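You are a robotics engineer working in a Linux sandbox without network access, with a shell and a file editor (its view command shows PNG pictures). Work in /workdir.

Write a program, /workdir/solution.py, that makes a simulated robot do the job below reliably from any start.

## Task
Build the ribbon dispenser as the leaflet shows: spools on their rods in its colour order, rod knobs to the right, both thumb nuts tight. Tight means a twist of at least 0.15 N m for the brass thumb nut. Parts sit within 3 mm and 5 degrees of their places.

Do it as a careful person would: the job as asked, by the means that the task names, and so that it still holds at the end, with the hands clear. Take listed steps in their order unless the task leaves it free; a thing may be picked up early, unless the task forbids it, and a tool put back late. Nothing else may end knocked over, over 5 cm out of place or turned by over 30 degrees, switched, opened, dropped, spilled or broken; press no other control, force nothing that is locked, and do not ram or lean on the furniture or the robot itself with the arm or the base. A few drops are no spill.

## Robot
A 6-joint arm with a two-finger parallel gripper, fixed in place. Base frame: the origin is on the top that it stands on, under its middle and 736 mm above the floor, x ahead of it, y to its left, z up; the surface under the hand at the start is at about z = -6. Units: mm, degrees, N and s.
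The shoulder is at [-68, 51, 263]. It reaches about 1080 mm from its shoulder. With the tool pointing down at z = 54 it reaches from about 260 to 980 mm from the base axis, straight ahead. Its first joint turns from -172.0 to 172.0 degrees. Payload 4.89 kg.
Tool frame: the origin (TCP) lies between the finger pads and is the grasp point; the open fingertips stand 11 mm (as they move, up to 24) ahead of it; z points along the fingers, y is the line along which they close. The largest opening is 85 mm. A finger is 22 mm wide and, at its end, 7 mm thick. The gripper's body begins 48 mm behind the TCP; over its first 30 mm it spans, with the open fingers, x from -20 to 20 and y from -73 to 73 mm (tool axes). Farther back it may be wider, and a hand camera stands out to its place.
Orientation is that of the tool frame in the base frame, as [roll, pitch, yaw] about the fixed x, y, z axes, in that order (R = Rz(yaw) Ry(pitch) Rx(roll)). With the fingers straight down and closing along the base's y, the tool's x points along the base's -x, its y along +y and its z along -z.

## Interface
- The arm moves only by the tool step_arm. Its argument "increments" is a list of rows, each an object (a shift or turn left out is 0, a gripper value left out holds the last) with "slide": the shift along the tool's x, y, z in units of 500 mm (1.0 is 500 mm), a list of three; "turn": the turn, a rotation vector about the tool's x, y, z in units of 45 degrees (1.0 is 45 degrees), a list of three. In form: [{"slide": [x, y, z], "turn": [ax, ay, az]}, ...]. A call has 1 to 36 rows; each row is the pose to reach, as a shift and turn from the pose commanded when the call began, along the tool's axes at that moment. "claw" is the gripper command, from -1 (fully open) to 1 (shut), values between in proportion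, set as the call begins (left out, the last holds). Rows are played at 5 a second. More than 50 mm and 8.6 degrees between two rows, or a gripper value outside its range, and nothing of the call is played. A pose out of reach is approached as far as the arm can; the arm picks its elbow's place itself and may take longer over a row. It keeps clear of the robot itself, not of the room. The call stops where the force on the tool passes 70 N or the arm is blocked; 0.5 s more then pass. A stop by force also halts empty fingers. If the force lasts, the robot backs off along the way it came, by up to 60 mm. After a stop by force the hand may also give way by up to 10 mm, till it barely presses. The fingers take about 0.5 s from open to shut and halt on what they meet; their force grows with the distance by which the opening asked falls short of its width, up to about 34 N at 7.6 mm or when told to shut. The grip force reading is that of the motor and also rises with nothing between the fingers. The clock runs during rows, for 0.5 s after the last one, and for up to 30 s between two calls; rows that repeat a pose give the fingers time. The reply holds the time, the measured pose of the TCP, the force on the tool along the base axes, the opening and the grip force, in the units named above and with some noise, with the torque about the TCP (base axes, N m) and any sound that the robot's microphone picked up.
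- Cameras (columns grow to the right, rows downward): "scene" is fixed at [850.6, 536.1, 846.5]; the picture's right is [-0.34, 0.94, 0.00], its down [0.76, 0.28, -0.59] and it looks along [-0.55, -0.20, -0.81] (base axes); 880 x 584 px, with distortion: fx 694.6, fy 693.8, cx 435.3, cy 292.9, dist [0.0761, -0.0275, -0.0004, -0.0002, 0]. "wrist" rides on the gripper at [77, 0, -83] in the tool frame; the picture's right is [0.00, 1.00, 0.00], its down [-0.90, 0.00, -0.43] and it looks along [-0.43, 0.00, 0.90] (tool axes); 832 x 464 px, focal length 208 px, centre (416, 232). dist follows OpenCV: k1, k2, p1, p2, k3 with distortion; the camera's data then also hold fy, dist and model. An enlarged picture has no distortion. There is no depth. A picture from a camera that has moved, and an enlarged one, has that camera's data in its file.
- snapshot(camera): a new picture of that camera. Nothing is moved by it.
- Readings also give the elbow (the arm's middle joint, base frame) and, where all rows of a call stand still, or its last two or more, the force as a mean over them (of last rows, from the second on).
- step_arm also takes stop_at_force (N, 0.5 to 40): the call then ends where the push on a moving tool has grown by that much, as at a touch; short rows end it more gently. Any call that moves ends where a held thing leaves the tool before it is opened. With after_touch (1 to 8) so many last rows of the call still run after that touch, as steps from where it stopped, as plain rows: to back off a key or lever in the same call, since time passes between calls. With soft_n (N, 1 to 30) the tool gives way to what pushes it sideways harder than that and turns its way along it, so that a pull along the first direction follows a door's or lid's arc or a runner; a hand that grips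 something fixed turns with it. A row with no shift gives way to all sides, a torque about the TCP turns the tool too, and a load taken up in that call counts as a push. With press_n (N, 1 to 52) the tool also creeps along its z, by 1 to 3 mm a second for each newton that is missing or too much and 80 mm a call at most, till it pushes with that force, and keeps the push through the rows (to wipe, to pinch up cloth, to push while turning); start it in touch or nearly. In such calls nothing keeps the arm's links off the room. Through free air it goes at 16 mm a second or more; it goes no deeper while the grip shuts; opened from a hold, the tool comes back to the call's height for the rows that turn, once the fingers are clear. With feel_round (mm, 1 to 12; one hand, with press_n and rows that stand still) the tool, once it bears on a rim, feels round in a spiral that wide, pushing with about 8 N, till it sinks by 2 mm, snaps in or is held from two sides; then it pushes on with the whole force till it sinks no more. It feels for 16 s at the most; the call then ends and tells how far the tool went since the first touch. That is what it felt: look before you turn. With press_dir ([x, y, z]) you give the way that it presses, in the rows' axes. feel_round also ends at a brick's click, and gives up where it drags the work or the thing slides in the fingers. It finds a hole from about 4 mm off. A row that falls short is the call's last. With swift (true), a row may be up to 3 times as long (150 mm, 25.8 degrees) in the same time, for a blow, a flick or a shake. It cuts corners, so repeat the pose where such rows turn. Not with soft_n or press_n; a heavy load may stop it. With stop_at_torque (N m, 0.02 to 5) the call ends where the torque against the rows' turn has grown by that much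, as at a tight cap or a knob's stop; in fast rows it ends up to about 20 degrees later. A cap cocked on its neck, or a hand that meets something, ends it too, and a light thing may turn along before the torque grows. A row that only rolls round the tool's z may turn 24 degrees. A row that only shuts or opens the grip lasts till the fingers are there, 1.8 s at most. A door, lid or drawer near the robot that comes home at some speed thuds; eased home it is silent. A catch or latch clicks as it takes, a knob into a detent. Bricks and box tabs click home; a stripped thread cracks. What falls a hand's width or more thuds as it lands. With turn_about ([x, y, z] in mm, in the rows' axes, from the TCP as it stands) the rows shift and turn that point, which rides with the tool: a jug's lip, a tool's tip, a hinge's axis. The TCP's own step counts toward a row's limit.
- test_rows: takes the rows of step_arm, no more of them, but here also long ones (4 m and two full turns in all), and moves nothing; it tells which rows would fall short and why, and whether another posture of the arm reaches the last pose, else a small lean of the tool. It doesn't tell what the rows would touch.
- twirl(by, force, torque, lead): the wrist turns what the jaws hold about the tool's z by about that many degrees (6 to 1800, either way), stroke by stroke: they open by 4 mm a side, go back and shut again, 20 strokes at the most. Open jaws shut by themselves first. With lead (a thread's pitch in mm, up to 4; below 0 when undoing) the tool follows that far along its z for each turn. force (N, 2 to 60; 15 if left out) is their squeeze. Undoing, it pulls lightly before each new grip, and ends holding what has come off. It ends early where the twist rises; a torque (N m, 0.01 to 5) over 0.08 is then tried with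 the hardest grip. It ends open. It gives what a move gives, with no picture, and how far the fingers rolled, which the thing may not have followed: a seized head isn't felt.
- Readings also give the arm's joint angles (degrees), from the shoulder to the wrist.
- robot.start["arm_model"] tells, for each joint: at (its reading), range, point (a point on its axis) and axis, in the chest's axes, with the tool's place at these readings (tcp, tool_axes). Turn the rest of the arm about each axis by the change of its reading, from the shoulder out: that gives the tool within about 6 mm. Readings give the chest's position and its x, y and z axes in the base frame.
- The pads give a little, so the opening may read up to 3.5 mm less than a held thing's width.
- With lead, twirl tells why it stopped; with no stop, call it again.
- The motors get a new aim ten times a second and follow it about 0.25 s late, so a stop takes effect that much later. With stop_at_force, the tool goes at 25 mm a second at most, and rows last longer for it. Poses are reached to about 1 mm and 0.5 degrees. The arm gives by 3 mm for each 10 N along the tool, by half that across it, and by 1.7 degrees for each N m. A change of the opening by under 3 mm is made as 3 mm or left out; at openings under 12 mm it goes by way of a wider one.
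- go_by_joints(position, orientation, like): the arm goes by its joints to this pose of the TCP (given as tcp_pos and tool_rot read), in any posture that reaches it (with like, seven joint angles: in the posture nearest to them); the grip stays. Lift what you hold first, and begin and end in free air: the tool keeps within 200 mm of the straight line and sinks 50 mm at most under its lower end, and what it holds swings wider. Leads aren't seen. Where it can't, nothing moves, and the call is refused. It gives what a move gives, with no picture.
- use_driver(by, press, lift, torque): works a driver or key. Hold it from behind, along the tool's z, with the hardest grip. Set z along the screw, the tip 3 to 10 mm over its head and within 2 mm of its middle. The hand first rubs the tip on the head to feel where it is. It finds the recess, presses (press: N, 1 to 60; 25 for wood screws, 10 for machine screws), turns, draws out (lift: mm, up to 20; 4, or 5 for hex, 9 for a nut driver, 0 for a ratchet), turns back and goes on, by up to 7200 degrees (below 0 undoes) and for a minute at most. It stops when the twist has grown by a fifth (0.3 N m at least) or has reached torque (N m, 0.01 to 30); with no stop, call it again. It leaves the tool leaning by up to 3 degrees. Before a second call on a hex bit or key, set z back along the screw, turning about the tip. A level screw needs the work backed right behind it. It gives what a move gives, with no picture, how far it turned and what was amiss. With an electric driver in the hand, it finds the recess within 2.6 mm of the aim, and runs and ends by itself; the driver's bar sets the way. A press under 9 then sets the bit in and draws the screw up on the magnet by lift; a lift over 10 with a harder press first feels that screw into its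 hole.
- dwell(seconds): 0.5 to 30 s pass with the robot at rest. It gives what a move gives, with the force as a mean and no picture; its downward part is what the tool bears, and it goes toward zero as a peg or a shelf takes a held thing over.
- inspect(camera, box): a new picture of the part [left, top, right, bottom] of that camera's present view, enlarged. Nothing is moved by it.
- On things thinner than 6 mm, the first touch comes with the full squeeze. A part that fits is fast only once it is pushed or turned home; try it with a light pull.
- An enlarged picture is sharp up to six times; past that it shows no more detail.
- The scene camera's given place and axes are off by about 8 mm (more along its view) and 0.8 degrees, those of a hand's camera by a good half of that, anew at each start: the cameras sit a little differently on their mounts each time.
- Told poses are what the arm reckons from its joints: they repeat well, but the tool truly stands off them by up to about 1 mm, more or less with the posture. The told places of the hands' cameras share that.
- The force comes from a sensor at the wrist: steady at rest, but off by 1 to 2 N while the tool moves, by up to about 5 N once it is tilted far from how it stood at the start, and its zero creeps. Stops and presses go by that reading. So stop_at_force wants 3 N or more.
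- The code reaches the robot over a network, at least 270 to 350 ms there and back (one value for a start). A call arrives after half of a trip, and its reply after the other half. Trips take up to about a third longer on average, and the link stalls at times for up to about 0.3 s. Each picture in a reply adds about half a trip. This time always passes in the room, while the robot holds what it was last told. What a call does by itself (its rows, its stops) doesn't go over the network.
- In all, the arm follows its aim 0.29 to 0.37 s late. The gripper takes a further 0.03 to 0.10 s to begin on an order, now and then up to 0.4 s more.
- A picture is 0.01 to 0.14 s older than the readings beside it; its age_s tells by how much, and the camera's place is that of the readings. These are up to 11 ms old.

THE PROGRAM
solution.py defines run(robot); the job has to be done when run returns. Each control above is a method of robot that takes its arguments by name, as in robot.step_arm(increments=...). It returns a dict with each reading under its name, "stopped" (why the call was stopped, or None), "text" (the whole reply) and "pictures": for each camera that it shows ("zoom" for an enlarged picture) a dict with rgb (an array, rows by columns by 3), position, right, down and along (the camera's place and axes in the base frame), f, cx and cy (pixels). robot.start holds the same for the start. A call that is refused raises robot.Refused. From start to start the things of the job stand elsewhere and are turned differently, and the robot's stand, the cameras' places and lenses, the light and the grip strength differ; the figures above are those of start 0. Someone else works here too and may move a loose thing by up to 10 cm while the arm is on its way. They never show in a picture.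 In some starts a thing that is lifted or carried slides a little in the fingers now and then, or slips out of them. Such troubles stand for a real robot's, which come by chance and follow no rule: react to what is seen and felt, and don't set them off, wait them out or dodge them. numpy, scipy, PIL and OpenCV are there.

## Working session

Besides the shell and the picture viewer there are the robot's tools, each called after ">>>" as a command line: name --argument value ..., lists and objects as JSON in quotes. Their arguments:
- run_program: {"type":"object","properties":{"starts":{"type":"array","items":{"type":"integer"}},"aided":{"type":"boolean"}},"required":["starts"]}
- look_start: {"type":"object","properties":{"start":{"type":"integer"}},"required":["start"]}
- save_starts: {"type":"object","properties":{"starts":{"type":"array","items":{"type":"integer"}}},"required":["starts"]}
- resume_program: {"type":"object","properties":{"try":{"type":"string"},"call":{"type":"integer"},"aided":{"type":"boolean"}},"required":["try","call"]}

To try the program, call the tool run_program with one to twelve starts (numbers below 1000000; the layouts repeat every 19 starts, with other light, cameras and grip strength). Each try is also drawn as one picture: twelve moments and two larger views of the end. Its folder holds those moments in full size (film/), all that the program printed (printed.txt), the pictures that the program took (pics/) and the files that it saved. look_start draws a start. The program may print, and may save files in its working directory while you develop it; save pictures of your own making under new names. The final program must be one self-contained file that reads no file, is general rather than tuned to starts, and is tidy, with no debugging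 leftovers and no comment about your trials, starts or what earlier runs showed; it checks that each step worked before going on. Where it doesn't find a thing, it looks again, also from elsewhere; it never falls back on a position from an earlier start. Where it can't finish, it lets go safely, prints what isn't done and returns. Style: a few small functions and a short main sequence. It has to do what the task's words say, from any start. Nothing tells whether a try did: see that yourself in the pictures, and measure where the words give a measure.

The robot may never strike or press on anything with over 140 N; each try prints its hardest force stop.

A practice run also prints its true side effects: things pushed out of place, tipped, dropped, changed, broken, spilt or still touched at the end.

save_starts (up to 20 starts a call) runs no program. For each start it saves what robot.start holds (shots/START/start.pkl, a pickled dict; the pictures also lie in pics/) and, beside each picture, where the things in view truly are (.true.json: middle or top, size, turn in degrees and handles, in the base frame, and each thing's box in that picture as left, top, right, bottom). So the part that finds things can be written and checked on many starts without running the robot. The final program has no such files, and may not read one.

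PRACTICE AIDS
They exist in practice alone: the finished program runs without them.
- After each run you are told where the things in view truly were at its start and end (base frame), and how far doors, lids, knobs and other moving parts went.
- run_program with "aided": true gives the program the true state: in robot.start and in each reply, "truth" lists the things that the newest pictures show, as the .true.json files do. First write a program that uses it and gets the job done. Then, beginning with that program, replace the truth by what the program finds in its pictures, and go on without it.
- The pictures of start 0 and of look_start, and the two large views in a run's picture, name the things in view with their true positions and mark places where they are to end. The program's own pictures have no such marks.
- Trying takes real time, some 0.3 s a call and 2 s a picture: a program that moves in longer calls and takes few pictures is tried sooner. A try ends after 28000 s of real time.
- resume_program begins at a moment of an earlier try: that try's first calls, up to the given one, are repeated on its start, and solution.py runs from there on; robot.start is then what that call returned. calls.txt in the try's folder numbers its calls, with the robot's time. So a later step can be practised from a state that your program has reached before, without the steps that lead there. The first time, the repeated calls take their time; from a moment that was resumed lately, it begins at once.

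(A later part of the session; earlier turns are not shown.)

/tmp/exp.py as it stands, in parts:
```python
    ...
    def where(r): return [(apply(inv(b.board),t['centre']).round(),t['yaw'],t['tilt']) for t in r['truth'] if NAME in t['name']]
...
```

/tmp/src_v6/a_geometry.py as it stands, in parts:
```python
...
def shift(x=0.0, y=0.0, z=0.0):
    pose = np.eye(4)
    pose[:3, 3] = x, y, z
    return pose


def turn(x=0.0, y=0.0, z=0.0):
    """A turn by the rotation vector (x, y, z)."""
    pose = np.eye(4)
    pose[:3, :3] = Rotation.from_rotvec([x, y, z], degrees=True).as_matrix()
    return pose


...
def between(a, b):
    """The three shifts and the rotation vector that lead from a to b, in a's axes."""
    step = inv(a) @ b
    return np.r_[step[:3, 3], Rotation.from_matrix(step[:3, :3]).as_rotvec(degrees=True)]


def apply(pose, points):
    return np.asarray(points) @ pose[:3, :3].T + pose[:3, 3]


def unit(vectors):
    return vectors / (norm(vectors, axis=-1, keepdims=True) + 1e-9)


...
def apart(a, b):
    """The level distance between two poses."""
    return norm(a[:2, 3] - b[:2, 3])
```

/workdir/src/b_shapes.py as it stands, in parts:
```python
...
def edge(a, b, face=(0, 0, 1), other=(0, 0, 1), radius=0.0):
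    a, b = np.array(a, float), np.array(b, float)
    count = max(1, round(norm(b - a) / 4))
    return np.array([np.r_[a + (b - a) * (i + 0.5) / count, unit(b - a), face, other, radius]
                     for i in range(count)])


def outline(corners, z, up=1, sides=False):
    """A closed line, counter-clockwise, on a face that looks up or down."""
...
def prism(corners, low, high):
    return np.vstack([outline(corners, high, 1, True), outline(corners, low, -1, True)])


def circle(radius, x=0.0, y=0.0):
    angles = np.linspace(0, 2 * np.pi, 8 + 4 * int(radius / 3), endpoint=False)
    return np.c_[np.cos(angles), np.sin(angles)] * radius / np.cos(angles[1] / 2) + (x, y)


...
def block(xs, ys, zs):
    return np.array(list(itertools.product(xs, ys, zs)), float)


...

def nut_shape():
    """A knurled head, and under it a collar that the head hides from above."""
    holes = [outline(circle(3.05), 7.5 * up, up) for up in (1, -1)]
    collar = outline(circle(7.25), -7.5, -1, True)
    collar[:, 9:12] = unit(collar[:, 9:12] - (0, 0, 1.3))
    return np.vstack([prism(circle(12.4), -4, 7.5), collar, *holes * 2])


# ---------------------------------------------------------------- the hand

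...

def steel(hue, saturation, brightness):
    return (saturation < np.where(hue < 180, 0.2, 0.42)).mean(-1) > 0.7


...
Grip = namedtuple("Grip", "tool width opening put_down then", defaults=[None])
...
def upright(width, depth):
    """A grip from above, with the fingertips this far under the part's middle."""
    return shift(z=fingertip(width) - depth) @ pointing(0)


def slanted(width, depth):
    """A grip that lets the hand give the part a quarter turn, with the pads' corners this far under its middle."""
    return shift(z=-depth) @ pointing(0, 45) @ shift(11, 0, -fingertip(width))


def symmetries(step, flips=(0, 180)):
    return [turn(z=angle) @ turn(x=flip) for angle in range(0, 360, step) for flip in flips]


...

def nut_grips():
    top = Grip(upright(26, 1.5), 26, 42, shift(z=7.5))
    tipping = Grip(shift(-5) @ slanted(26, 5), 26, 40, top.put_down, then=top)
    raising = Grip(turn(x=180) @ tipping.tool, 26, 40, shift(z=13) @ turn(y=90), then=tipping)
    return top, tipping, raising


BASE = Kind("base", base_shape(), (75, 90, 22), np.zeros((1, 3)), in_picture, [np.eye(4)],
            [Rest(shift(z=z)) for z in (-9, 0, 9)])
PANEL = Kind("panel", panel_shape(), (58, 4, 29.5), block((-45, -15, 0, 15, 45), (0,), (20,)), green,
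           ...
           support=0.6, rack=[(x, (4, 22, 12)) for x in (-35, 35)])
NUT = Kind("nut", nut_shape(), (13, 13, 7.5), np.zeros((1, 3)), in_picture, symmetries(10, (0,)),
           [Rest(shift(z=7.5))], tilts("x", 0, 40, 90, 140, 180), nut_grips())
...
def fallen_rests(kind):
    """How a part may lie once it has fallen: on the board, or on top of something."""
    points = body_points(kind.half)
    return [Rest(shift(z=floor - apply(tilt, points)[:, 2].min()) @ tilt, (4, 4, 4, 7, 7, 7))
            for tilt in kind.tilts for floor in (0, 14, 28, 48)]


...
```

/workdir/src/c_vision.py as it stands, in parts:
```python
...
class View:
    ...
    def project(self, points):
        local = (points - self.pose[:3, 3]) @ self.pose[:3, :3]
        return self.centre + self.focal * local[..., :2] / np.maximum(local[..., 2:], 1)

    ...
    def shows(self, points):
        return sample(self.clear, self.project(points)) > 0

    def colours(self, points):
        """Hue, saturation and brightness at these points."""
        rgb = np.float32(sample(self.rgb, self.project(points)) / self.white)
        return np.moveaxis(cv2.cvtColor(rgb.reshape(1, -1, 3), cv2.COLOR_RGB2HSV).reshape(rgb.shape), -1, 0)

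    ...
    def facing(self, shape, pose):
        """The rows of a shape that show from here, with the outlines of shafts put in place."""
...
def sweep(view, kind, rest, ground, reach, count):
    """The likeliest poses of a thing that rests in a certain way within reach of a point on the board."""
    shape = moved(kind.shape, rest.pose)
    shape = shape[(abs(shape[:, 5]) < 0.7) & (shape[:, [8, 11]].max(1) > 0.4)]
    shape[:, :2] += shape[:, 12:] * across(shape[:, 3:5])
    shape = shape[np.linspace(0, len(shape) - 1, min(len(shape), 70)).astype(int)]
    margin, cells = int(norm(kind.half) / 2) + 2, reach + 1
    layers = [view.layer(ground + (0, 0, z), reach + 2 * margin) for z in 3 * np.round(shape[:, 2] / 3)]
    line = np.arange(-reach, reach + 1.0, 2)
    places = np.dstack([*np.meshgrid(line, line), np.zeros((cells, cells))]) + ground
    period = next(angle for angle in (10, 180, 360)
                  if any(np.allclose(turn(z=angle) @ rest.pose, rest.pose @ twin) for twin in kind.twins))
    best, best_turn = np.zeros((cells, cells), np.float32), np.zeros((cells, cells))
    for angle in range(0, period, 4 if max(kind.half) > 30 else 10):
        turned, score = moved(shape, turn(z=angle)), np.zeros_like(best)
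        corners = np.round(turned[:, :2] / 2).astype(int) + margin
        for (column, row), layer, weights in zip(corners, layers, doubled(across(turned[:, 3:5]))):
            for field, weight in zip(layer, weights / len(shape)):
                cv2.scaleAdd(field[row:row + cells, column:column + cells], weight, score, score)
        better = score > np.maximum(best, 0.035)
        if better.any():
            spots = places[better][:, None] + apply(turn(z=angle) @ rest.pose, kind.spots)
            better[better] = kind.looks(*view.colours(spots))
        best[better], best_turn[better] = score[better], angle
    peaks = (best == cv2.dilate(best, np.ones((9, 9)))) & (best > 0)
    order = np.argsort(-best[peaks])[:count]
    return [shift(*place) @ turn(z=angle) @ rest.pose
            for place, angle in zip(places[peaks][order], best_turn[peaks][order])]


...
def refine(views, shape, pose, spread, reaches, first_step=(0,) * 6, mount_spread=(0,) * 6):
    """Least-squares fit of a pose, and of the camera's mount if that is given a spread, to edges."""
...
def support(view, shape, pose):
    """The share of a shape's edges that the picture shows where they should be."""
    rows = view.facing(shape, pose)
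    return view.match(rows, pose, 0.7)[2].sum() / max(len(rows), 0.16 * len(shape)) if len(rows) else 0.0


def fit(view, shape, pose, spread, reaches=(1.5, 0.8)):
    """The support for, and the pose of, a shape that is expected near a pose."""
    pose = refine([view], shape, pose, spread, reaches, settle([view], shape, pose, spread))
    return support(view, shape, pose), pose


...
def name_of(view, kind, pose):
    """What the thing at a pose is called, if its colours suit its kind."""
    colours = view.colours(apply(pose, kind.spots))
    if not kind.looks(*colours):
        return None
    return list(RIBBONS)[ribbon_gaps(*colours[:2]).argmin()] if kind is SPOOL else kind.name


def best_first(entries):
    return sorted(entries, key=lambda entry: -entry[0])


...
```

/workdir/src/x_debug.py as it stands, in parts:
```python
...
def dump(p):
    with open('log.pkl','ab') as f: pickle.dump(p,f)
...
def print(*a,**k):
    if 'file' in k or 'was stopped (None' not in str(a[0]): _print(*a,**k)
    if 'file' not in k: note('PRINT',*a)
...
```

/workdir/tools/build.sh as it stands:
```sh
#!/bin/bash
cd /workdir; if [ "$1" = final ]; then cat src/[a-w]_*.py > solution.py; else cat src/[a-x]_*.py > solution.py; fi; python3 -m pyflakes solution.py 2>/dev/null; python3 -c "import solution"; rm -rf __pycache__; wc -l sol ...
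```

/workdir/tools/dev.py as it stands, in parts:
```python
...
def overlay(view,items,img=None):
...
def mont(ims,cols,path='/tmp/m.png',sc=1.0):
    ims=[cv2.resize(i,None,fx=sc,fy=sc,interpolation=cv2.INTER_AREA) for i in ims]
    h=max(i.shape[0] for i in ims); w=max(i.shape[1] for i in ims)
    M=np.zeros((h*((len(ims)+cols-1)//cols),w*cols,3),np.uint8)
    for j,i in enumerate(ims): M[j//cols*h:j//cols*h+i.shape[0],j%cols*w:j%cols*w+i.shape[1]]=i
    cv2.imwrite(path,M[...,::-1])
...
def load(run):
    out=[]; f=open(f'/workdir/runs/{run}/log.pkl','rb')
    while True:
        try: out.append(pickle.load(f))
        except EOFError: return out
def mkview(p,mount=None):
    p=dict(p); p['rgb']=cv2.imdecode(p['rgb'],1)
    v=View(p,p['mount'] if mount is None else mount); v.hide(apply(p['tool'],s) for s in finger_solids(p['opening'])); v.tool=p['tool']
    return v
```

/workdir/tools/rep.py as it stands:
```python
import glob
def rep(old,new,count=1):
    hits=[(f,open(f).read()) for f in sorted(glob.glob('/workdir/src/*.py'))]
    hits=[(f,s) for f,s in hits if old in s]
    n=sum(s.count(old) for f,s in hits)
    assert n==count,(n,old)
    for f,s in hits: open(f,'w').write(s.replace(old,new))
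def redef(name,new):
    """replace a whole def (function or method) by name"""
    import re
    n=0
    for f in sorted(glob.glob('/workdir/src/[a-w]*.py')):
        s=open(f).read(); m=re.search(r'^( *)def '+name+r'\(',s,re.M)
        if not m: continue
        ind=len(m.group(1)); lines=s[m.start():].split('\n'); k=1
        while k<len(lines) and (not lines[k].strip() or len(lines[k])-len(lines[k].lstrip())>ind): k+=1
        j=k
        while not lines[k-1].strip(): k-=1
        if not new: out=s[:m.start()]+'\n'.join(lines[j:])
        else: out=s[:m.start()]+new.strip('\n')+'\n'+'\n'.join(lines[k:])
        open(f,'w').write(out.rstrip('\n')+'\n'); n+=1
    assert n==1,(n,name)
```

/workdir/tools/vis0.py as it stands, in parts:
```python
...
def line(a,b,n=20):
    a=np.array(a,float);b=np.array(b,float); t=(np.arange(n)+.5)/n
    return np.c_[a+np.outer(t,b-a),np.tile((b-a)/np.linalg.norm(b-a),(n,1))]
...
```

View /tmp/m.png

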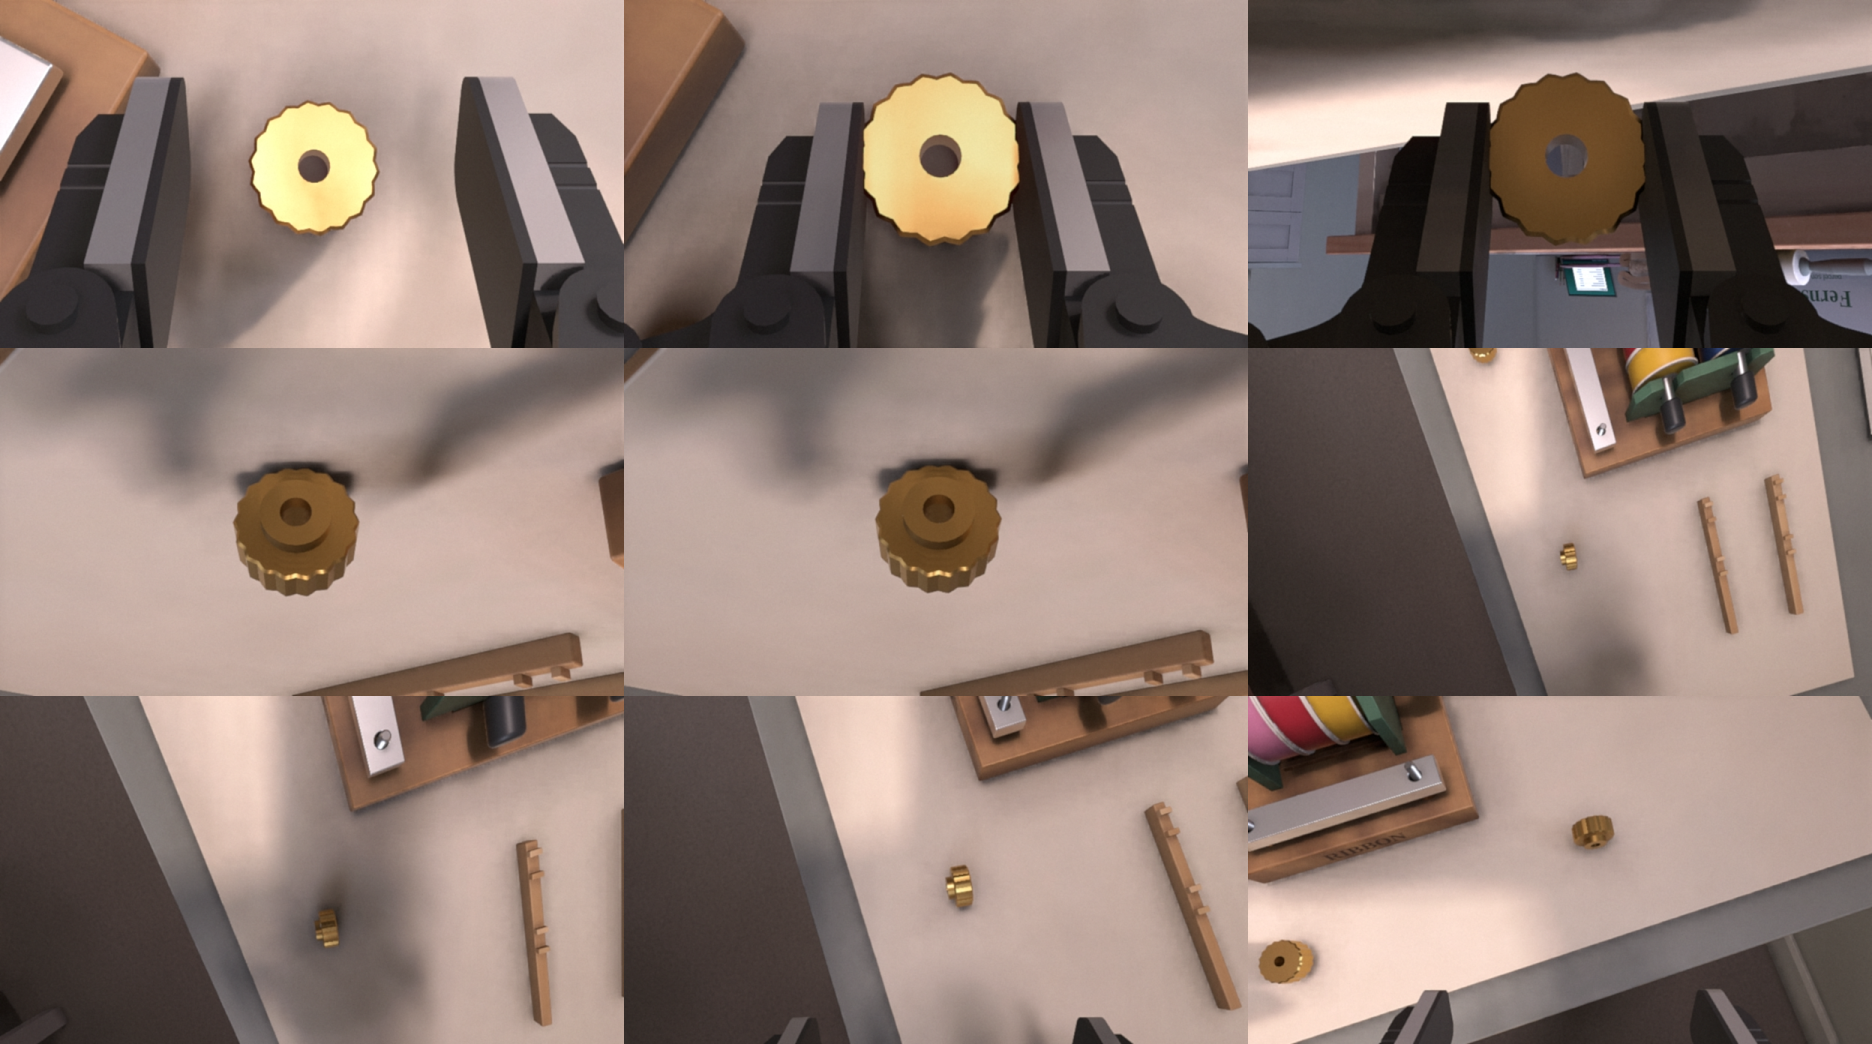

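```bash
cd /workdir && cat > /tmp/t6.py <<'E'
exec(open('/workdir/tools/dev.py').read())
from multiprocessing import Pool
cv2.setNumThreads(1)
edge_field=lambda rgb:np.zeros(rgb.shape[:2]+(2,),np.float32)
SP=block((-6,6),(-6,6),(-2,6))
def one(run):
    P=[p for p in load(run) if 'rgb' in p]; out=[]; rng=np.random.default_rng(0)
    for n,p in enumerate(P):
        if (n<5 and '070' not in run) or not p.get('truth') or p['held'] is not None or p['board'] is None or p['opening']<80: continue
        v=mkview(p); T=p['board']
        for t in p['truth']:
            if 'nut' in t['name']:
                s=SP*(1,1,-1 if t['tilt']>100 else 1) if not 20<t['tilt']<160 else (SP-(0,0,2))*.5
                pts=s+t['centre']
                if v.shows(pts).all() and abs(between(T,shift(*t['centre']))[1])>60: out.append((run,n,'nut',np.array(v.colours(pts))))
        for x,y in ((-62,-30),(62,-30),(0,-86),(-20,-52)):
            pts=apply(T,SP*(.3,.3,0)+(x,y,21))
            if v.shows(pts).all(): out.append((run,n,'wood',np.array(v.colours(pts))))
    return out
runs=[r for r in sorted(os.listdir('runs')) if int(r[:3])>=30 and os.path.exists(f'runs/{r}/log.pkl')]
with Pool(2) as pool: A=sum(pool.map(one,runs,1),[])
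pickle.dump(A,open('/tmp/nutcol.pkl','wb'))
im=np.full((520,1500,3),255,np.uint8)
for k,c in (('wood',(200,120,0)),('nut',(0,0,255))):
    C=np.array([np.median(a[3],1) for a in A if a[2]==k]); print(k,len(C),np.percentile(C,[1,5,25,50,75,95,99],axis=0).T)
    for h,s,b in C:
        cv2.circle(im,(int(min(h,74)*10),int(510-s*500)),1,c,-1); cv2.circle(im,(780+int(b*2.4),int(510-s*500)),1,c,-1)
for h in range(0,75,10): cv2.line(im,(h*10,0),(h*10,520),(180,180,180))
for b in range(0,300,50): cv2.line(im,(780+int(b*2.4),0),(780+int(b*2.4),520),(180,180,180))
for s in range(11): cv2.line(im,(0,510-s*50),(1500,510-s*50),(180,180,180))
cv2.imwrite('/tmp/m.png',im)
E
time python3 /tmp/t6.py
```

```text
wood 6454 [[ 20.02  23.57  28.    30.66  33.38 123.74 218.63]
 [  0.1    0.22   0.33   0.39   0.44   0.52   0.58]
 [ 41.    57.29  95.67 131.4  155.42 190.65 206.93]]
nut 2673 [[ 35.77  37.65  41.09  42.85  45.97 121.02 223.75]
 [  0.07   0.15   0.44   0.5    0.55   0.62   0.72]
 [ 41.93  66.32 118.14 156.83 205.05 250.29 265.15]]
real	0m18.267s
user	0m31.011s
sys	0m3.393s
```

View /tmp/m.png

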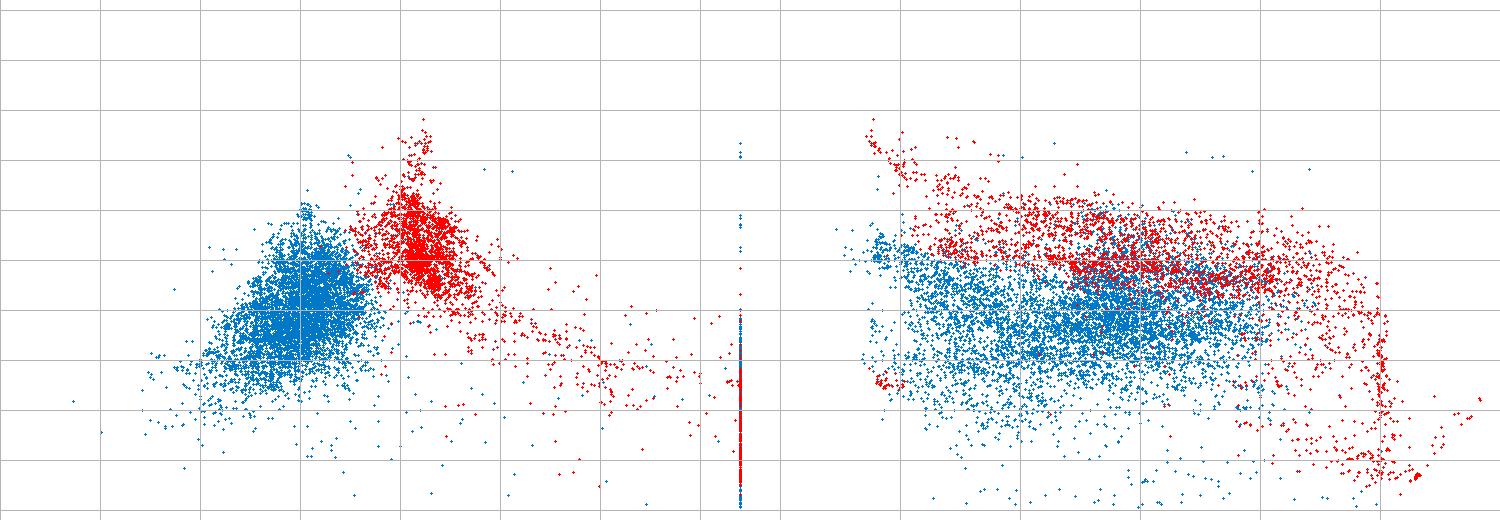

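```bash
cd /workdir && python3 - <<'E'
import pickle,numpy as np
np.set_printoptions(suppress=True,precision=2,linewidth=200)
A=pickle.load(open('/tmp/nutcol.pkl','rb'))
N=np.array([a[3] for a in A if a[2]=='nut']); Wd=np.array([a[3] for a in A if a[2]=='wood']); I=[a[:2] for a in A if a[2]=='nut']
def t(C,lo,sat,gl,fr):
    h,s,b=C[:,0],C[:,1],C[:,2]
    return (((h>lo)&(h<70)&(s>sat))|(b>gl)).mean(-1)>fr
for p in [(33,.3,185,.7),(33,.3,175,.7),(32,.28,180,.7),(33,.3,185,.6),(34,.3,185,.7),(30,.25,170,.6)]:
    print(p,t(N,*p).mean().round(3),t(Wd,*p).mean().round(3))
f=~t(N,33,.3,180,.7)
for i in np.where(f)[0][::2]: print(*I[i],np.median(N[i],1),end=' | ')
E
```

```text
(33, 0.3, 185, 0.7) 0.978 0.2
(33, 0.3, 175, 0.7) 0.979 0.232
(32, 0.28, 180, 0.7) 0.979 0.281
(33, 0.3, 185, 0.6) 0.982 0.2
(34, 0.3, 185, 0.7) 0.976 0.147
(30, 0.25, 170, 0.6) 0.985 0.48
031_start0 88 [326.06   0.31 190.78] | 031_start0 90 [332.2    0.4  177.01] | 031_start10 42 [ 43.71   0.42 165.73] | 031_start6 35 [98.09  0.28 44.35] | 031_start6 64 [139.43   0.26  44.37] | 031_start6 66 [121.15   0.25  51.5 ] | 031_start6 96 [137.59   0.24  43.89] | 031_start6 98 [120.93   0.26  51.98] | 031_start6 128 [130.59   0.28  37.19] | 031_start6 130 [117.24   0.28  43.84] | 031_start6 160 [136.46   0.25  42.45] | 031_start6 162 [119.72   0.25  51.51] | 031_start6 192 [128.21   0.25  41.98] | 031_start6 194 [113.92   0.27  48.16] | 031_start6 224 [132.31   0.25  40.06] | 031_start6 226 [120.19   0.24  50.07] | 031_start6 256 [133.01   0.25  45.81] | 031_start6 258 [118.12   0.26  48.63] | 031_start6 288 [129.1    0.25  41.98] | 031_start6 290 [118.85   0.25  51.03] | 045_start2045 26 [177.97   0.11 191.03] | 045_start2045 28 [115.14   0.43 169.11] | 058_start4111 5 [ 44.57   0.21 160.12] | 058_start6001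 5 [ 41.15   0.53 121.31] | 058_start6004 5 [ 38.16   0.27 162.43] | 064_start7013 7 [ 37.6    0.55 105.42] | 064_start7021 5 [ 38.01   0.41 124.11] | 064_start7036 5 [ 40.43   0.45 118.96] | 064_start7073 5 [ 32.89   0.47 119.26] | 065_start4111 5 [ 46.31   0.21 162.02] | 
```

```bash
cd /workdir && python3 - <<'E'
exec(open('tools/rep.py').read())
rep('''def steel(hue, saturation, brightness):
''','''def brass(hue, saturation, brightness):
    glare = brightness > 180
    return ((hue > 33) & (hue < 70) & (saturation > 0.28) | glare).mean(-1) > 0.6


def steel(hue, saturation, brightness):
''')
rep('''(13, 13, 7.5), np.zeros((1, 3)), in_picture, symmetries(10, (0,)),''','''(13, 13, 7.5), block((-5, 5), (-5, 5), (-1, 5)), brass, symmetries(10, (0,)),''')
redef('nut_grips','''
def nut_grips():
    top = Grip(upright(26, 1.5), 26, 42, shift(z=7.5))
    tipping = Grip(turn(y=90) @ shift(-8.5) @ slanted(26, 11), 26, 40, top.put_down, then=top)
    raising = Grip(turn(y=180) @ shift(-3) @ slanted(26, 6), 26, 40, shift(z=13) @ turn(y=-90), then=tipping)
    rim = raising._replace(tool=turn(y=90) @ upright(26, 6))
    faces = Grip(turn(y=90) @ turn(z=90) @ upright(15, 4), 15, 27, raising.put_down, then=tipping)
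    return top, tipping, raising, rim, faces
''')
E
tools/build.sh final; python3 /tmp/bs.py $(ls runs | grep -E '^(055|058|064|065)_') | grep -v '^[0-9_a-z]* $'; time python3 /tmp/t4.py 070_start4111 035_start11
```

```text
1512 solution.py
nut 171 [0.76 0.83 0.91]
070_start4111 v7 none
070_start4111 v12 none
070_start4111 v16 none
070_start4111 v20 none
070_start4111 v24 none
070_start4111 v28 up 0.59 0.58 alt [(15, 84), (10, 85)] err 308.9 tilt 0 13s
070_start4111 v32 none
070_start4111 v37 up 0.49 0.59 alt [(12, 58), (7, 49)] err 65.8 tilt 0 12s
070_start4111 v41 none
070_start4111 v45 none
070_start4111 v49 none
070_start4111 v53 none
070_start4111 v57 none
035_start11 v120 up 1.00 0.8 alt [(65, 161), (33, 208)] err 1.0 tilt 0 13s
035_start11 v126 up -1.00 0.76 alt [(75, 208), (46, 161)] err 1.4 tilt 180 13s
035_start11 v135 up 1.00 0.82 alt [(67, 160), (45, 208)] err 1.5 tilt 0 14s
035_start11 v141 up -1.00 0.81 alt [(86, 208), (44, 160)] err 1.3 tilt 180 15s
035_start11 v147 up -1.00 0.77 alt [(78, 208), (39, 161)] err 1.3 tilt 180 14s
real	2m48.438s
user	3m56.628s
sys	0m0.175s
```

```bash
cd /workdir && cat > /tmp/t7.py <<'E'
exec(open('/workdir/tools/dev.py').read())
L=load('070_start4111'); P=[p for p in L if 'rgb' in p]; ims=[]
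for e in [p for p in L if 'examine' in p][:2]:
    n=e['examine']; g=e['ground'][:3,3]; T=P[n]['board']; views=[mkview(P[n+i]) for i in range(3)]
    t=[t for t in P[n]['truth'] if 'nut' in t['name'] and t['tilt']==90][0]; print(t)
    c=[refine(views,NUT.shape,shift(*t['centre'])@turn(z=a)@turn(x=90),(2,2,2,5,5,5),(2,1.2,.8)) for a in range(0,360,15)]
    s,q=best_first((np.mean([support(v,NUT.shape,q) for v in views]),q) for q in c)[0]
    print(s,[(support(v,NUT.shape,q),len(v.facing(NUT.shape,q)),name_of(v,NUT,q)) for v in views],q[:3,3]-t['centre'])
    for v in views:
        im=overlay(v,[(NUT.shape,q)]); ims.append(cv2.resize(cv2.getRectSubPix(im,(110,110),tuple(map(float,v.project(q[:3,3])))),None,fx=4,fy=4,interpolation=cv2.INTER_CUBIC))
        rest=fallen_rests(NUT)[8]; sw=sweep(v,NUT,rest,g,120,40)
        print([(i,apart(p,q).round(1),(p[:3,2]@q[:3,2]).round(2),round(fit(v,NUT.shape,p,rest.play)[0],2)) for i,p in enumerate(sw) if apart(p,q)<15],len(sw))
        gs=best_first((*fit(v,NUT.shape,p,r.play),k) for k,r in enumerate(fallen_rests(NUT)) for p in sweep(v,NUT,r,g,120,2))
        print([(round(float(s),2),k,round(apart(p,q)),round(float(p[:3,2]@q[:3,2]),2)) for s,p,k in gs[:12]])
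mont(ims,3)
E
python3 /tmp/t7.py
```

```text
{'name': 'brass thumb nut', 'centre': [444.0, -491.0, 10.0], 'size': [26.0, 25.0, 15.0], 'yaw': 125.0, 'tilt': 90, 'foot_top_z': [-8.0, 28.0]}
0.6148659003831417 [(np.float64(0.5517241379310345), 29, 'nut'), (np.float64(0.5862068965517241), 29, 'nut'), (np.float64(0.7066666666666667), 75, 'nut')] [ 0.52  0.34 -0.2 ]
[(11, np.float64(3.2), np.float64(-0.11), np.float64(0.33)), (12, np.float64(11.4), np.float64(0.59), np.float64(0.25))] 20
[(0.5, 7, 103, 0.5), (0.48, 5, 2, -0.08), (0.46, 2, 109, -0.01), (0.45, 13, 8, 0.3), (0.42, 18, 11, 0.04), (0.41, 6, 9, -0.48), (0.41, 15, 12, 0.16), (0.4, 3, 104, -0.03), (0.4, 14, 10, 0.24), (0.4, 2, 12, -0.02), (0.38, 4, 1, -0.09), (0.38, 5, 115, -0.7)]
[(4, np.float64(4.0), np.float64(-0.11), np.float64(0.36))] 24
[(0.46, 10, 87, 0.99), (0.45, 0, 3, -0.05), (0.45, 1, 4, -0.05), (0.42, 5, 1, -0.11), (0.42, 2, 7, -0.02), (0.41, 12, 4, -0.39), (0.41, 14, 8, -0.13), (0.39, 9, 93, 0.99), (0.39, 11, 80, 0.99), (0.39, 4, 2, 0.09), (0.38, 15, 13, 0.05), (0.38, 8, 115, -1.0)]
[(6, np.float64(4.0), np.float64(-0.99), np.float64(0.14)), (12, np.float64(12.5), np.float64(-0.07), np.float64(0.07))] 19
[(0.71, 2, 186, 0.01), (0.46, 17, 3, 0.06), (0.45, 6, 182, -0.55), (0.44, 18, 187, 0.03), (0.44, 7, 170, -0.66), (0.43, 5, 10, -0.59), (0.42, 18, 8, -0.03), (0.41, 12, 2, 0.59), (0.4, 7, 21, -0.66), (0.4, 4, 7, -0.53), (0.37, 13, 7, 0.3), (0.37, 3, 174, 0.02)]
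{'name': 'brass thumb nut', 'centre': [444.0, -491.0, 10.0], 'size': [26.0, 25.0, 15.0], 'yaw': 125.0, 'tilt': 90, 'foot_top_z': [-8.0, 28.0]}
0.4444444444444445 [(np.float64(0.3384615384615385), 65, 'nut'), (np.float64(0.46153846153846156), 65, 'nut'), (np.float64(0.5333333333333333), 30, 'nut')] [0.91 0.09 0.49]
[(7, np.float64(12.5), np.float64(-0.92), np.float64(0.21)), (14, np.float64(11.8), np.float64(0.39), np.float64(0.21)), (18, np.float64(1.7), np.float64(-0.12), np.float64(0.26))] 26
[(0.48, 7, 108, 0.54), (0.48, 3, 112, 0.02), (0.38, 6, 108, 0.61), (0.36, 5, 109, 0.62), (0.36, 10, 176, -1.0), (0.36, 19, 112, -0.02), (0.35, 0, 110, 0.03), (0.34, 7, 176, -0.52), (0.33, 4, 108, -0.39), (0.32, 15, 112, -0.6), (0.31, 1, 110, 0.04), (0.31, 12, 105, -0.27)]
[(20, np.float64(2.2), np.float64(0.05), np.float64(0.31))] 37
[(0.45, 4, 5, -0.12), (0.45, 12, 5, 0.09), (0.45, 12, 119, 0.54), (0.42, 1, 6, 0.04), (0.41, 7, 98, 0.72), (0.41, 14, 8, 0.13), (0.41, 2, 110, 0.02), (0.4, 6, 111, -0.57), (0.4, 6, 8, -0.07), (0.39, 16, 4, -0.04), (0.39, 11, 77, 0.18), (0.39, 19, 102, -0.02)]
[(21, np.float64(3.8), np.float64(0.12), np.float64(0.32))] 37
[(0.43, 0, 219, -0.06), (0.4, 14, 17, -0.04), (0.38, 0, 117, -0.01), (0.38, 17, 115, 0.05), (0.37, 6, 15, 0.02), (0.35, 15, 24, 0.06), (0.34, 12, 5, -0.01), (0.33, 1, 210, 0.03), (0.33, 3, 176, -0.03), (0.32, 10, 156, 0.97), (0.31, 2, 166, -0.06), (0.31, 16, 8, 0.03)]
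```

View /tmp/m.png

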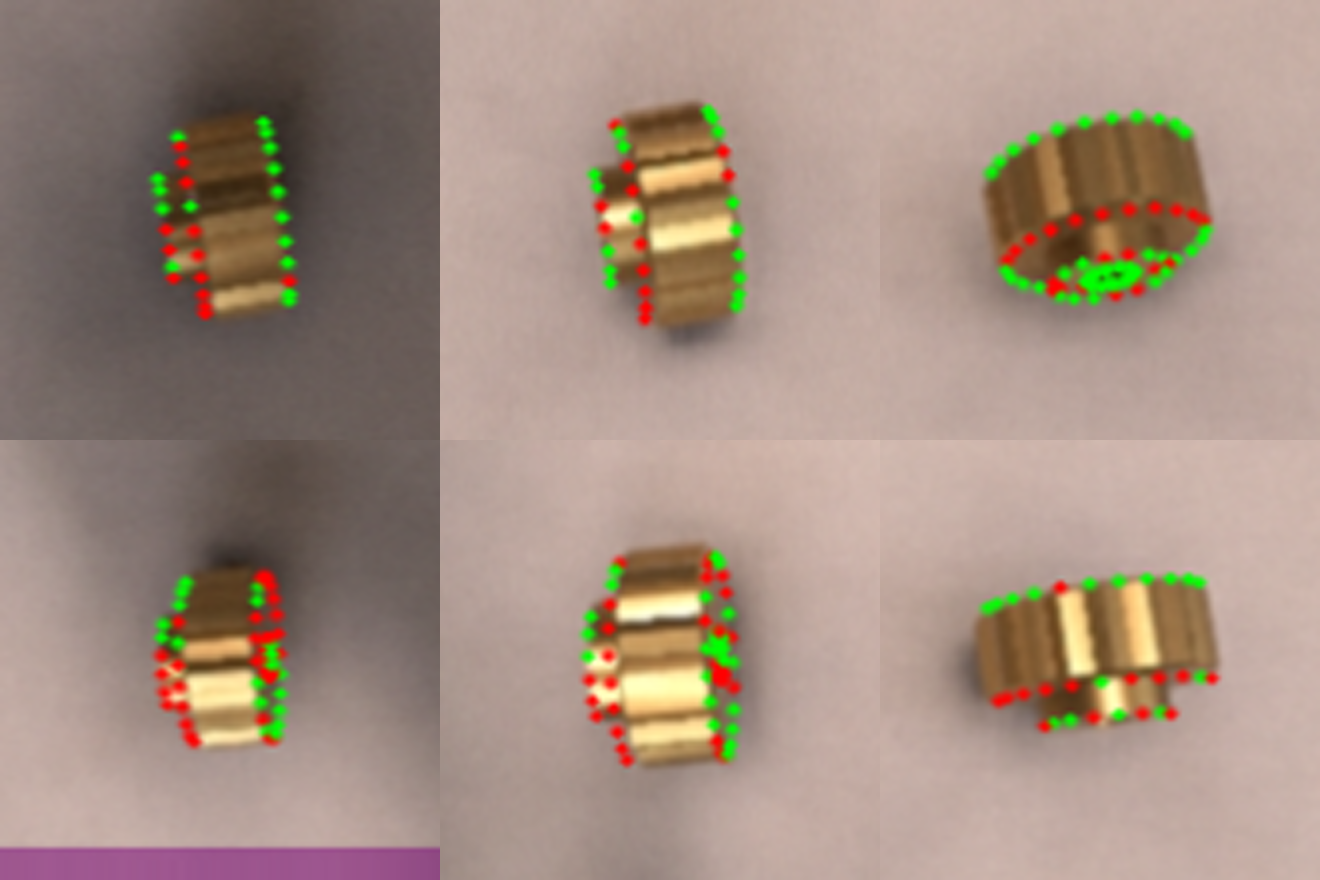

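```bash
cd /workdir && python3 - <<'E'
exec(open('tools/rep.py').read())
redef('nut_shape','''
def nut_shape():
    """A knurled head, and under it a collar that the head hides from above."""
    holes = [outline(circle(3.05), 7.5 * up, up) for up in (1, -1)]
    knurls = [edge((x, y, -2.5), (x, y, 7), *[unit(np.array([x, y, 0]))] * 2) for x, y in circle(12.4)]
    collar = outline(circle(7.25), -7.5, -1, True)
    collar[:, 9:12] = unit(collar[:, 9:12] - (0, 0, 1.3))
    return np.vstack([prism(circle(12.5), -3.4, 7.5), *knurls, collar, *holes * 2])
''')
E
tools/build.sh final; python3 /tmp/t7.py | cut -c1-260; python3 /tmp/bs.py $(ls runs | grep -E '^(055|058|064|065)_') | grep -v '^[0-9_a-z]* $'; python3 /tmp/t1.py
```

```text
1513 solution.py
{'name': 'brass thumb nut', 'centre': [444.0, -491.0, 10.0], 'size': [26.0, 25.0, 15.0], 'yaw': 125.0, 'tilt': 90, 'foot_top_z': [-8.0, 28.0]}
0.5995268597129573 [(np.float64(0.5294117647058824), 51, 'nut'), (np.float64(0.609375), 64, 'nut'), (np.float64(0.6597938144329897), 97, 'nut')] [ 0.43  0.34 -0.08]
[(0, np.float64(7.5), np.float64(-1.0), np.float64(0.57))] 16
[(0.57, 8, 4, -1.0), (0.51, 11, 13, -0.99), (0.49, 10, 7, -0.99), (0.43, 9, 6, -1.0), (0.37, 1, 10, 0.02), (0.36, 2, 108, -0.03), (0.36, 13, 7, 0.25), (0.35, 18, 109, 0.01), (0.35, 8, 109, -0.15), (0.34, 3, 104, -0.05), (0.33, 11, 100, 0.97), (0.33, 19, 105, 0
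[(0, np.float64(9.3), np.float64(-1.0), np.float64(0.45))] 16
[(0.51, 10, 7, 1.0), (0.45, 8, 4, -1.0), (0.4, 11, 12, -1.0), (0.38, 0, 2, -0.04), (0.38, 4, 2, 0.11), (0.38, 9, 4, -1.0), (0.37, 2, 7, -0.05), (0.36, 17, 8, 0.02), (0.35, 15, 13, -0.01), (0.35, 18, 8, 0.03), (0.33, 1, 4, -0.07), (0.33, 13, 6, -0.05)]
[(0, np.float64(4.1), np.float64(-1.0), np.float64(0.37))] 17
[(0.59, 2, 187, -0.01), (0.41, 18, 186, 0.06), (0.39, 17, 3, 0.06), (0.39, 4, 7, -0.48), (0.38, 18, 8, -0.03), (0.38, 3, 174, 0.01), (0.37, 8, 0, -1.0), (0.36, 6, 182, -0.56), (0.35, 11, 18, -0.99), (0.35, 14, 12, 0.57), (0.33, 3, 18, 0.04), (0.33, 9, 4, 0.04)
{'name': 'brass thumb nut', 'centre': [444.0, -491.0, 10.0], 'size': [26.0, 25.0, 15.0], 'yaw': 125.0, 'tilt': 90, 'foot_top_z': [-8.0, 28.0]}
0.41241964827167976 [(np.float64(0.3411764705882353), 85, 'nut'), (np.float64(0.36), 50, 'nut'), (np.float64(0.5360824742268041), 97, 'nut')] [ 0.64  0.48 -0.4 ]
[(1, np.float64(12.1), np.float64(-1.0), np.float64(0.27))] 25
[(0.44, 9, 169, 0.27), (0.42, 3, 111, -0.02), (0.4, 0, 109, -0.0), (0.39, 8, 172, 0.28), (0.38, 10, 165, 0.28), (0.38, 2, 110, -0.02), (0.38, 19, 111, 0.02), (0.37, 7, 108, 0.46), (0.33, 6, 107, 0.57), (0.31, 18, 110, 0.0), (0.3, 7, 177, -0.53), (0.29, 5, 109,
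[(0, np.float64(4.5), np.float64(-1.0), np.float64(0.55))] 39
[(0.56, 10, 8, -1.0), (0.55, 8, 3, -1.0), (0.52, 9, 6, -0.99), (0.44, 12, 4, 0.08), (0.41, 19, 8, 0.02), (0.4, 11, 96, 0.99), (0.39, 2, 110, -0.05), (0.38, 13, 4, -0.14), (0.38, 0, 3, -0.0), (0.38, 7, 97, 0.64), (0.36, 18, 6, 0.02), (0.36, 4, 3, 0.09)]
[(0, np.float64(4.1), np.float64(-1.0), np.float64(0.4)), (1, np.float64(9.9), np.float64(1.0), np.float64(0.67))] 40
[(0.67, 8, 2, 1.0), (0.62, 9, 7, 1.0), (0.42, 9, 103, -0.18), (0.42, 0, 219, -0.05), (0.4, 8, 4, -1.0), (0.37, 10, 170, 0.26), (0.34, 15, 24, 0.09), (0.33, 17, 114, 0.07), (0.33, 17, 12, 0.01), (0.31, 14, 16, 0.08), (0.3, 18, 18, 0.01), (0.28, 0, 117, -0.08)]
nut 171 [0.61 0.64 0.72]
032_start1 110 55 0.81 0.87 0.90 [ 0.2 -0.3  0.   0.  -0.   0. ]
032_start3 107 58 0.84 0.93 0.97 [-0.2  0.4  0.1  0.   0.  -0. ]
032_start3 113 53 0.80 0.19 0.91 [ 0.3 -0.2 -3.1  0.  -0.2 -0. ]
038_start13 149 57 0.86 0.70 0.96 [-0.7 -0.1  0.3  0.   0.1  0. ]
038_start14 185 57 0.84 0.86 0.91 [ 0.1  0.  -0.3  0.   0.3  0. ]
038_start5 164 61 0.87 0.90 0.93 [-0.6 -0.1 -0.7  0.  -0.3  0. ]
039_start110 110 58 0.84 0.93 0.97 [-0.2  0.1  0.   0.   0.2 -0. ]
039_start132 118 56 0.84 0.93 0.96 [-0.2  0.   0.1  0.  -0.  -0. ]
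039_start216 113 60 0.84 0.83 0.83 [ 0.3  0.1  0.5 -0.  -0.   0. ]
039_start321 114 56 0.85 0.89 0.96 [-0.4  0.1  0.  -0.   0.2 -0. ]
040_start321 3 58 0.84 0.89 0.96 [ 0.  -0.2 -0.4  0.   0.3 -0. ]
040_start321 9 62 0.87 0.90 0.94 [ 0.   0.2  0.4 -0.   0.1  0. ]
042_start321 9 63 0.87 0.89 0.92 [ 0.5  0.   0.2 -0.   0.2  0. ]
043_start1007 109 58 0.84 0.86 0.90 [ 0.1  0.3 -0.5  0.  -0.2  0. ]
043_start1068 120 53 0.75 0.89 0.94 [ 0.3 -0.3  0.1 -0.   0.4  0. ]
043_start1108 112 60 0.86 0.92 0.95 [ 0.3 -0.4  0.1  0.   0.1 -0. ]
044_start2005 185 63 0.89 0.87 0.97 [ 0.4  0.3  0.1  0.  -0.   0. ]
044_start2005 194 60 0.87 0.92 0.97 [-0.5  0.1  0.2  0.   0.3 -0. ]
055_start4082 118 60 0.84 0.92 0.97 [-0.1  0.1  0.2  0.  -0.   0. ]
055_start4103 119 57 0.81 0.82 0.93 [ 0.1 -0.3 -0.6 -0.   0.   0. ]
065_start4152 123 56 0.82 0.91 0.96 [-0.1  0.2 -0.   0.  -0.2  0. ]
8005 0 65 0.90 0.95 0.95 [ 0.1 -0.   0.2  0.   0.2 -0. ]
8005 0 67 0.96 0.91 0.91 [-0.1  0.  -0.1 -0.   0.1  0. ]
```

```bash
cd /workdir && python3 - <<'E'
exec(open('tools/rep.py').read())
redef('nut_shape','''
def nut_shape():
    """A head, and under it a collar that the head hides from above. The knurls show only when seen squarely."""
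    holes = [outline(circle(3.05), 7.5 * up, 0.3 * up) for up in (1, -1)]
    knurls = [edge((x, y, -2.5), (x, y, 7), *[(x / 90, y / 90, 0)] * 2) for x, y in circle(12.4)]
    collar = outline(circle(7.25), -7.5, -1, True)
    collar[:, 9:12] = unit(collar[:, 9:12] - (0, 0, 1.3))
    return np.vstack([prism(circle(12.5), -3.4, 7.5), collar, *(knurls + holes) * 2])
''')
rep('''(shape[:, [8, 11]].max(1) > 0.4)]''','''(unit(shape[:, 6:12].reshape(-1, 2, 3))[..., 2].max(1) > 0.4)]''')
E
tools/build.sh final; python3 /tmp/t7.py | cut -c1-260; python3 /tmp/bs.py $(ls runs | grep -E '^(055|058|064|065)_') | grep -v '^[0-9_a-z]* $'; python3 /tmp/t4.py 070_start4111 035_start11
```

```text
1513 solution.py
{'name': 'brass thumb nut', 'centre': [444.0, -491.0, 10.0], 'size': [26.0, 25.0, 15.0], 'yaw': 125.0, 'tilt': 90, 'foot_top_z': [-8.0, 28.0]}
0.6023359263960768 [(np.float64(0.5306122448979592), 49, 'nut'), (np.float64(0.5606060606060606), 66, 'nut'), (np.float64(0.7157894736842105), 95, 'nut')] [ 0.47  0.3  -0.09]
[(0, np.float64(7.5), np.float64(-1.0), np.float64(0.62)), (1, np.float64(6.5), np.float64(-1.0), np.float64(0.59))] 23
[(0.62, 8, 4, -1.0), (0.6, 9, 3, -1.0), (0.59, 8, 5, -1.0), (0.53, 11, 11, -0.99), (0.5, 7, 101, 0.46), (0.47, 11, 86, -0.15), (0.46, 2, 108, 0.01), (0.45, 5, 2, -0.07), (0.45, 6, 111, -0.72), (0.43, 13, 7, 0.25), (0.43, 3, 104, 0.0), (0.42, 18, 11, 0.08)]
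[(0, np.float64(9.2), np.float64(-1.0), np.float64(0.73)), (1, np.float64(5.9), np.float64(-1.0), np.float64(0.77))] 19
[(0.77, 8, 5, -1.0), (0.73, 8, 4, -1.0), (0.53, 9, 6, -1.0), (0.44, 0, 3, -0.07), (0.43, 2, 7, -0.05), (0.42, 10, 7, 1.0), (0.42, 4, 2, 0.09), (0.41, 1, 5, -0.05), (0.41, 14, 8, -0.17), (0.4, 15, 13, -0.03), (0.4, 7, 11, -0.07), (0.39, 11, 6, -1.0)]
[(0, np.float64(4.0), np.float64(-1.0), np.float64(0.5))] 14
[(0.73, 2, 187, -0.01), (0.5, 8, 4, -1.0), (0.49, 9, 5, -0.98), (0.45, 17, 3, 0.02), (0.45, 6, 183, -0.58), (0.44, 4, 7, -0.51), (0.43, 5, 10, -0.6), (0.42, 18, 185, 0.05), (0.41, 12, 2, 0.58), (0.4, 18, 8, -0.01), (0.39, 6, 12, -0.64), (0.38, 14, 12, 0.63)]
{'name': 'brass thumb nut', 'centre': [444.0, -491.0, 10.0], 'size': [26.0, 25.0, 15.0], 'yaw': 125.0, 'tilt': 90, 'foot_top_z': [-8.0, 28.0]}
0.5932887925845672 [(np.float64(0.49230769230769234), 65, 'nut'), (np.float64(0.5833333333333334), 48, 'nut'), (np.float64(0.704225352112676), 71, 'nut')] [0.49 0.49 0.26]
[(0, np.float64(4.2), np.float64(-1.0), np.float64(0.44))] 19
[(0.51, 9, 6, 1.0), (0.45, 7, 108, 0.43), (0.44, 8, 3, -1.0), (0.42, 3, 111, -0.01), (0.4, 6, 107, 0.6), (0.4, 0, 109, 0.0), (0.38, 10, 161, 0.33), (0.38, 5, 108, 0.6), (0.38, 2, 110, -0.02), (0.38, 19, 111, 0.02), (0.33, 4, 108, -0.44), (0.31, 1, 109, 0.0)]
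[(0, np.float64(4.5), np.float64(-1.0), np.float64(0.57))] 40
[(0.64, 10, 8, -1.0), (0.57, 8, 3, -1.0), (0.53, 11, 10, -1.0), (0.51, 12, 4, 0.09), (0.51, 9, 4, -1.0), (0.45, 4, 3, 0.16), (0.45, 2, 110, -0.02), (0.41, 5, 8, -0.33), (0.41, 6, 111, -0.6), (0.39, 14, 7, 0.3), (0.39, 16, 4, -0.02), (0.38, 17, 115, 0.11)]
[(0, np.float64(4.2), np.float64(-1.0), np.float64(0.69))] 40
[(0.69, 8, 4, -1.0), (0.55, 10, 156, -0.24), (0.51, 9, 7, 0.99), (0.46, 9, 165, -0.24), (0.46, 0, 219, -0.05), (0.39, 17, 114, 0.09), (0.38, 11, 149, -0.22), (0.38, 12, 6, -0.48), (0.38, 4, 6, -0.06), (0.38, 15, 23, 0.08), (0.37, 0, 117, -0.02), (0.37, 8, 196,
nut 171 [0.76 0.82 0.91]
070_start4111 v7 up 0.00 0.56 alt [(28, 177), (23, 163)] err 1.1 tilt 90 19s
070_start4111 v12 up 0.00 0.43 alt [(6, 193), (-3, 201)] err 1.4 tilt 90 19s
070_start4111 v16 none
070_start4111 v20 none
070_start4111 v24 none
070_start4111 v28 none
070_start4111 v32 none
070_start4111 v37 none
070_start4111 v41 none
070_start4111 v45 none
070_start4111 v49 none
070_start4111 v53 none
070_start4111 v57 none
035_start11 v120 up 1.00 0.84 alt [(71, 161), (28, 209)] err 0.9 tilt 0 18s
035_start11 v126 up -1.00 0.79 alt [(81, 208), (42, 160)] err 1.4 tilt 180 18s
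035_start11 v135 up 1.00 0.79 alt [(64, 161), (30, 208)] err 1.5 tilt 0 19s
035_start11 v141 up -1.00 0.82 alt [(89, 208), (47, 160)] err 1.2 tilt 180 19s
035_start11 v147 up -1.00 0.77 alt [(78, 208), (39, 161)] err 1.1 tilt 180 20s
```

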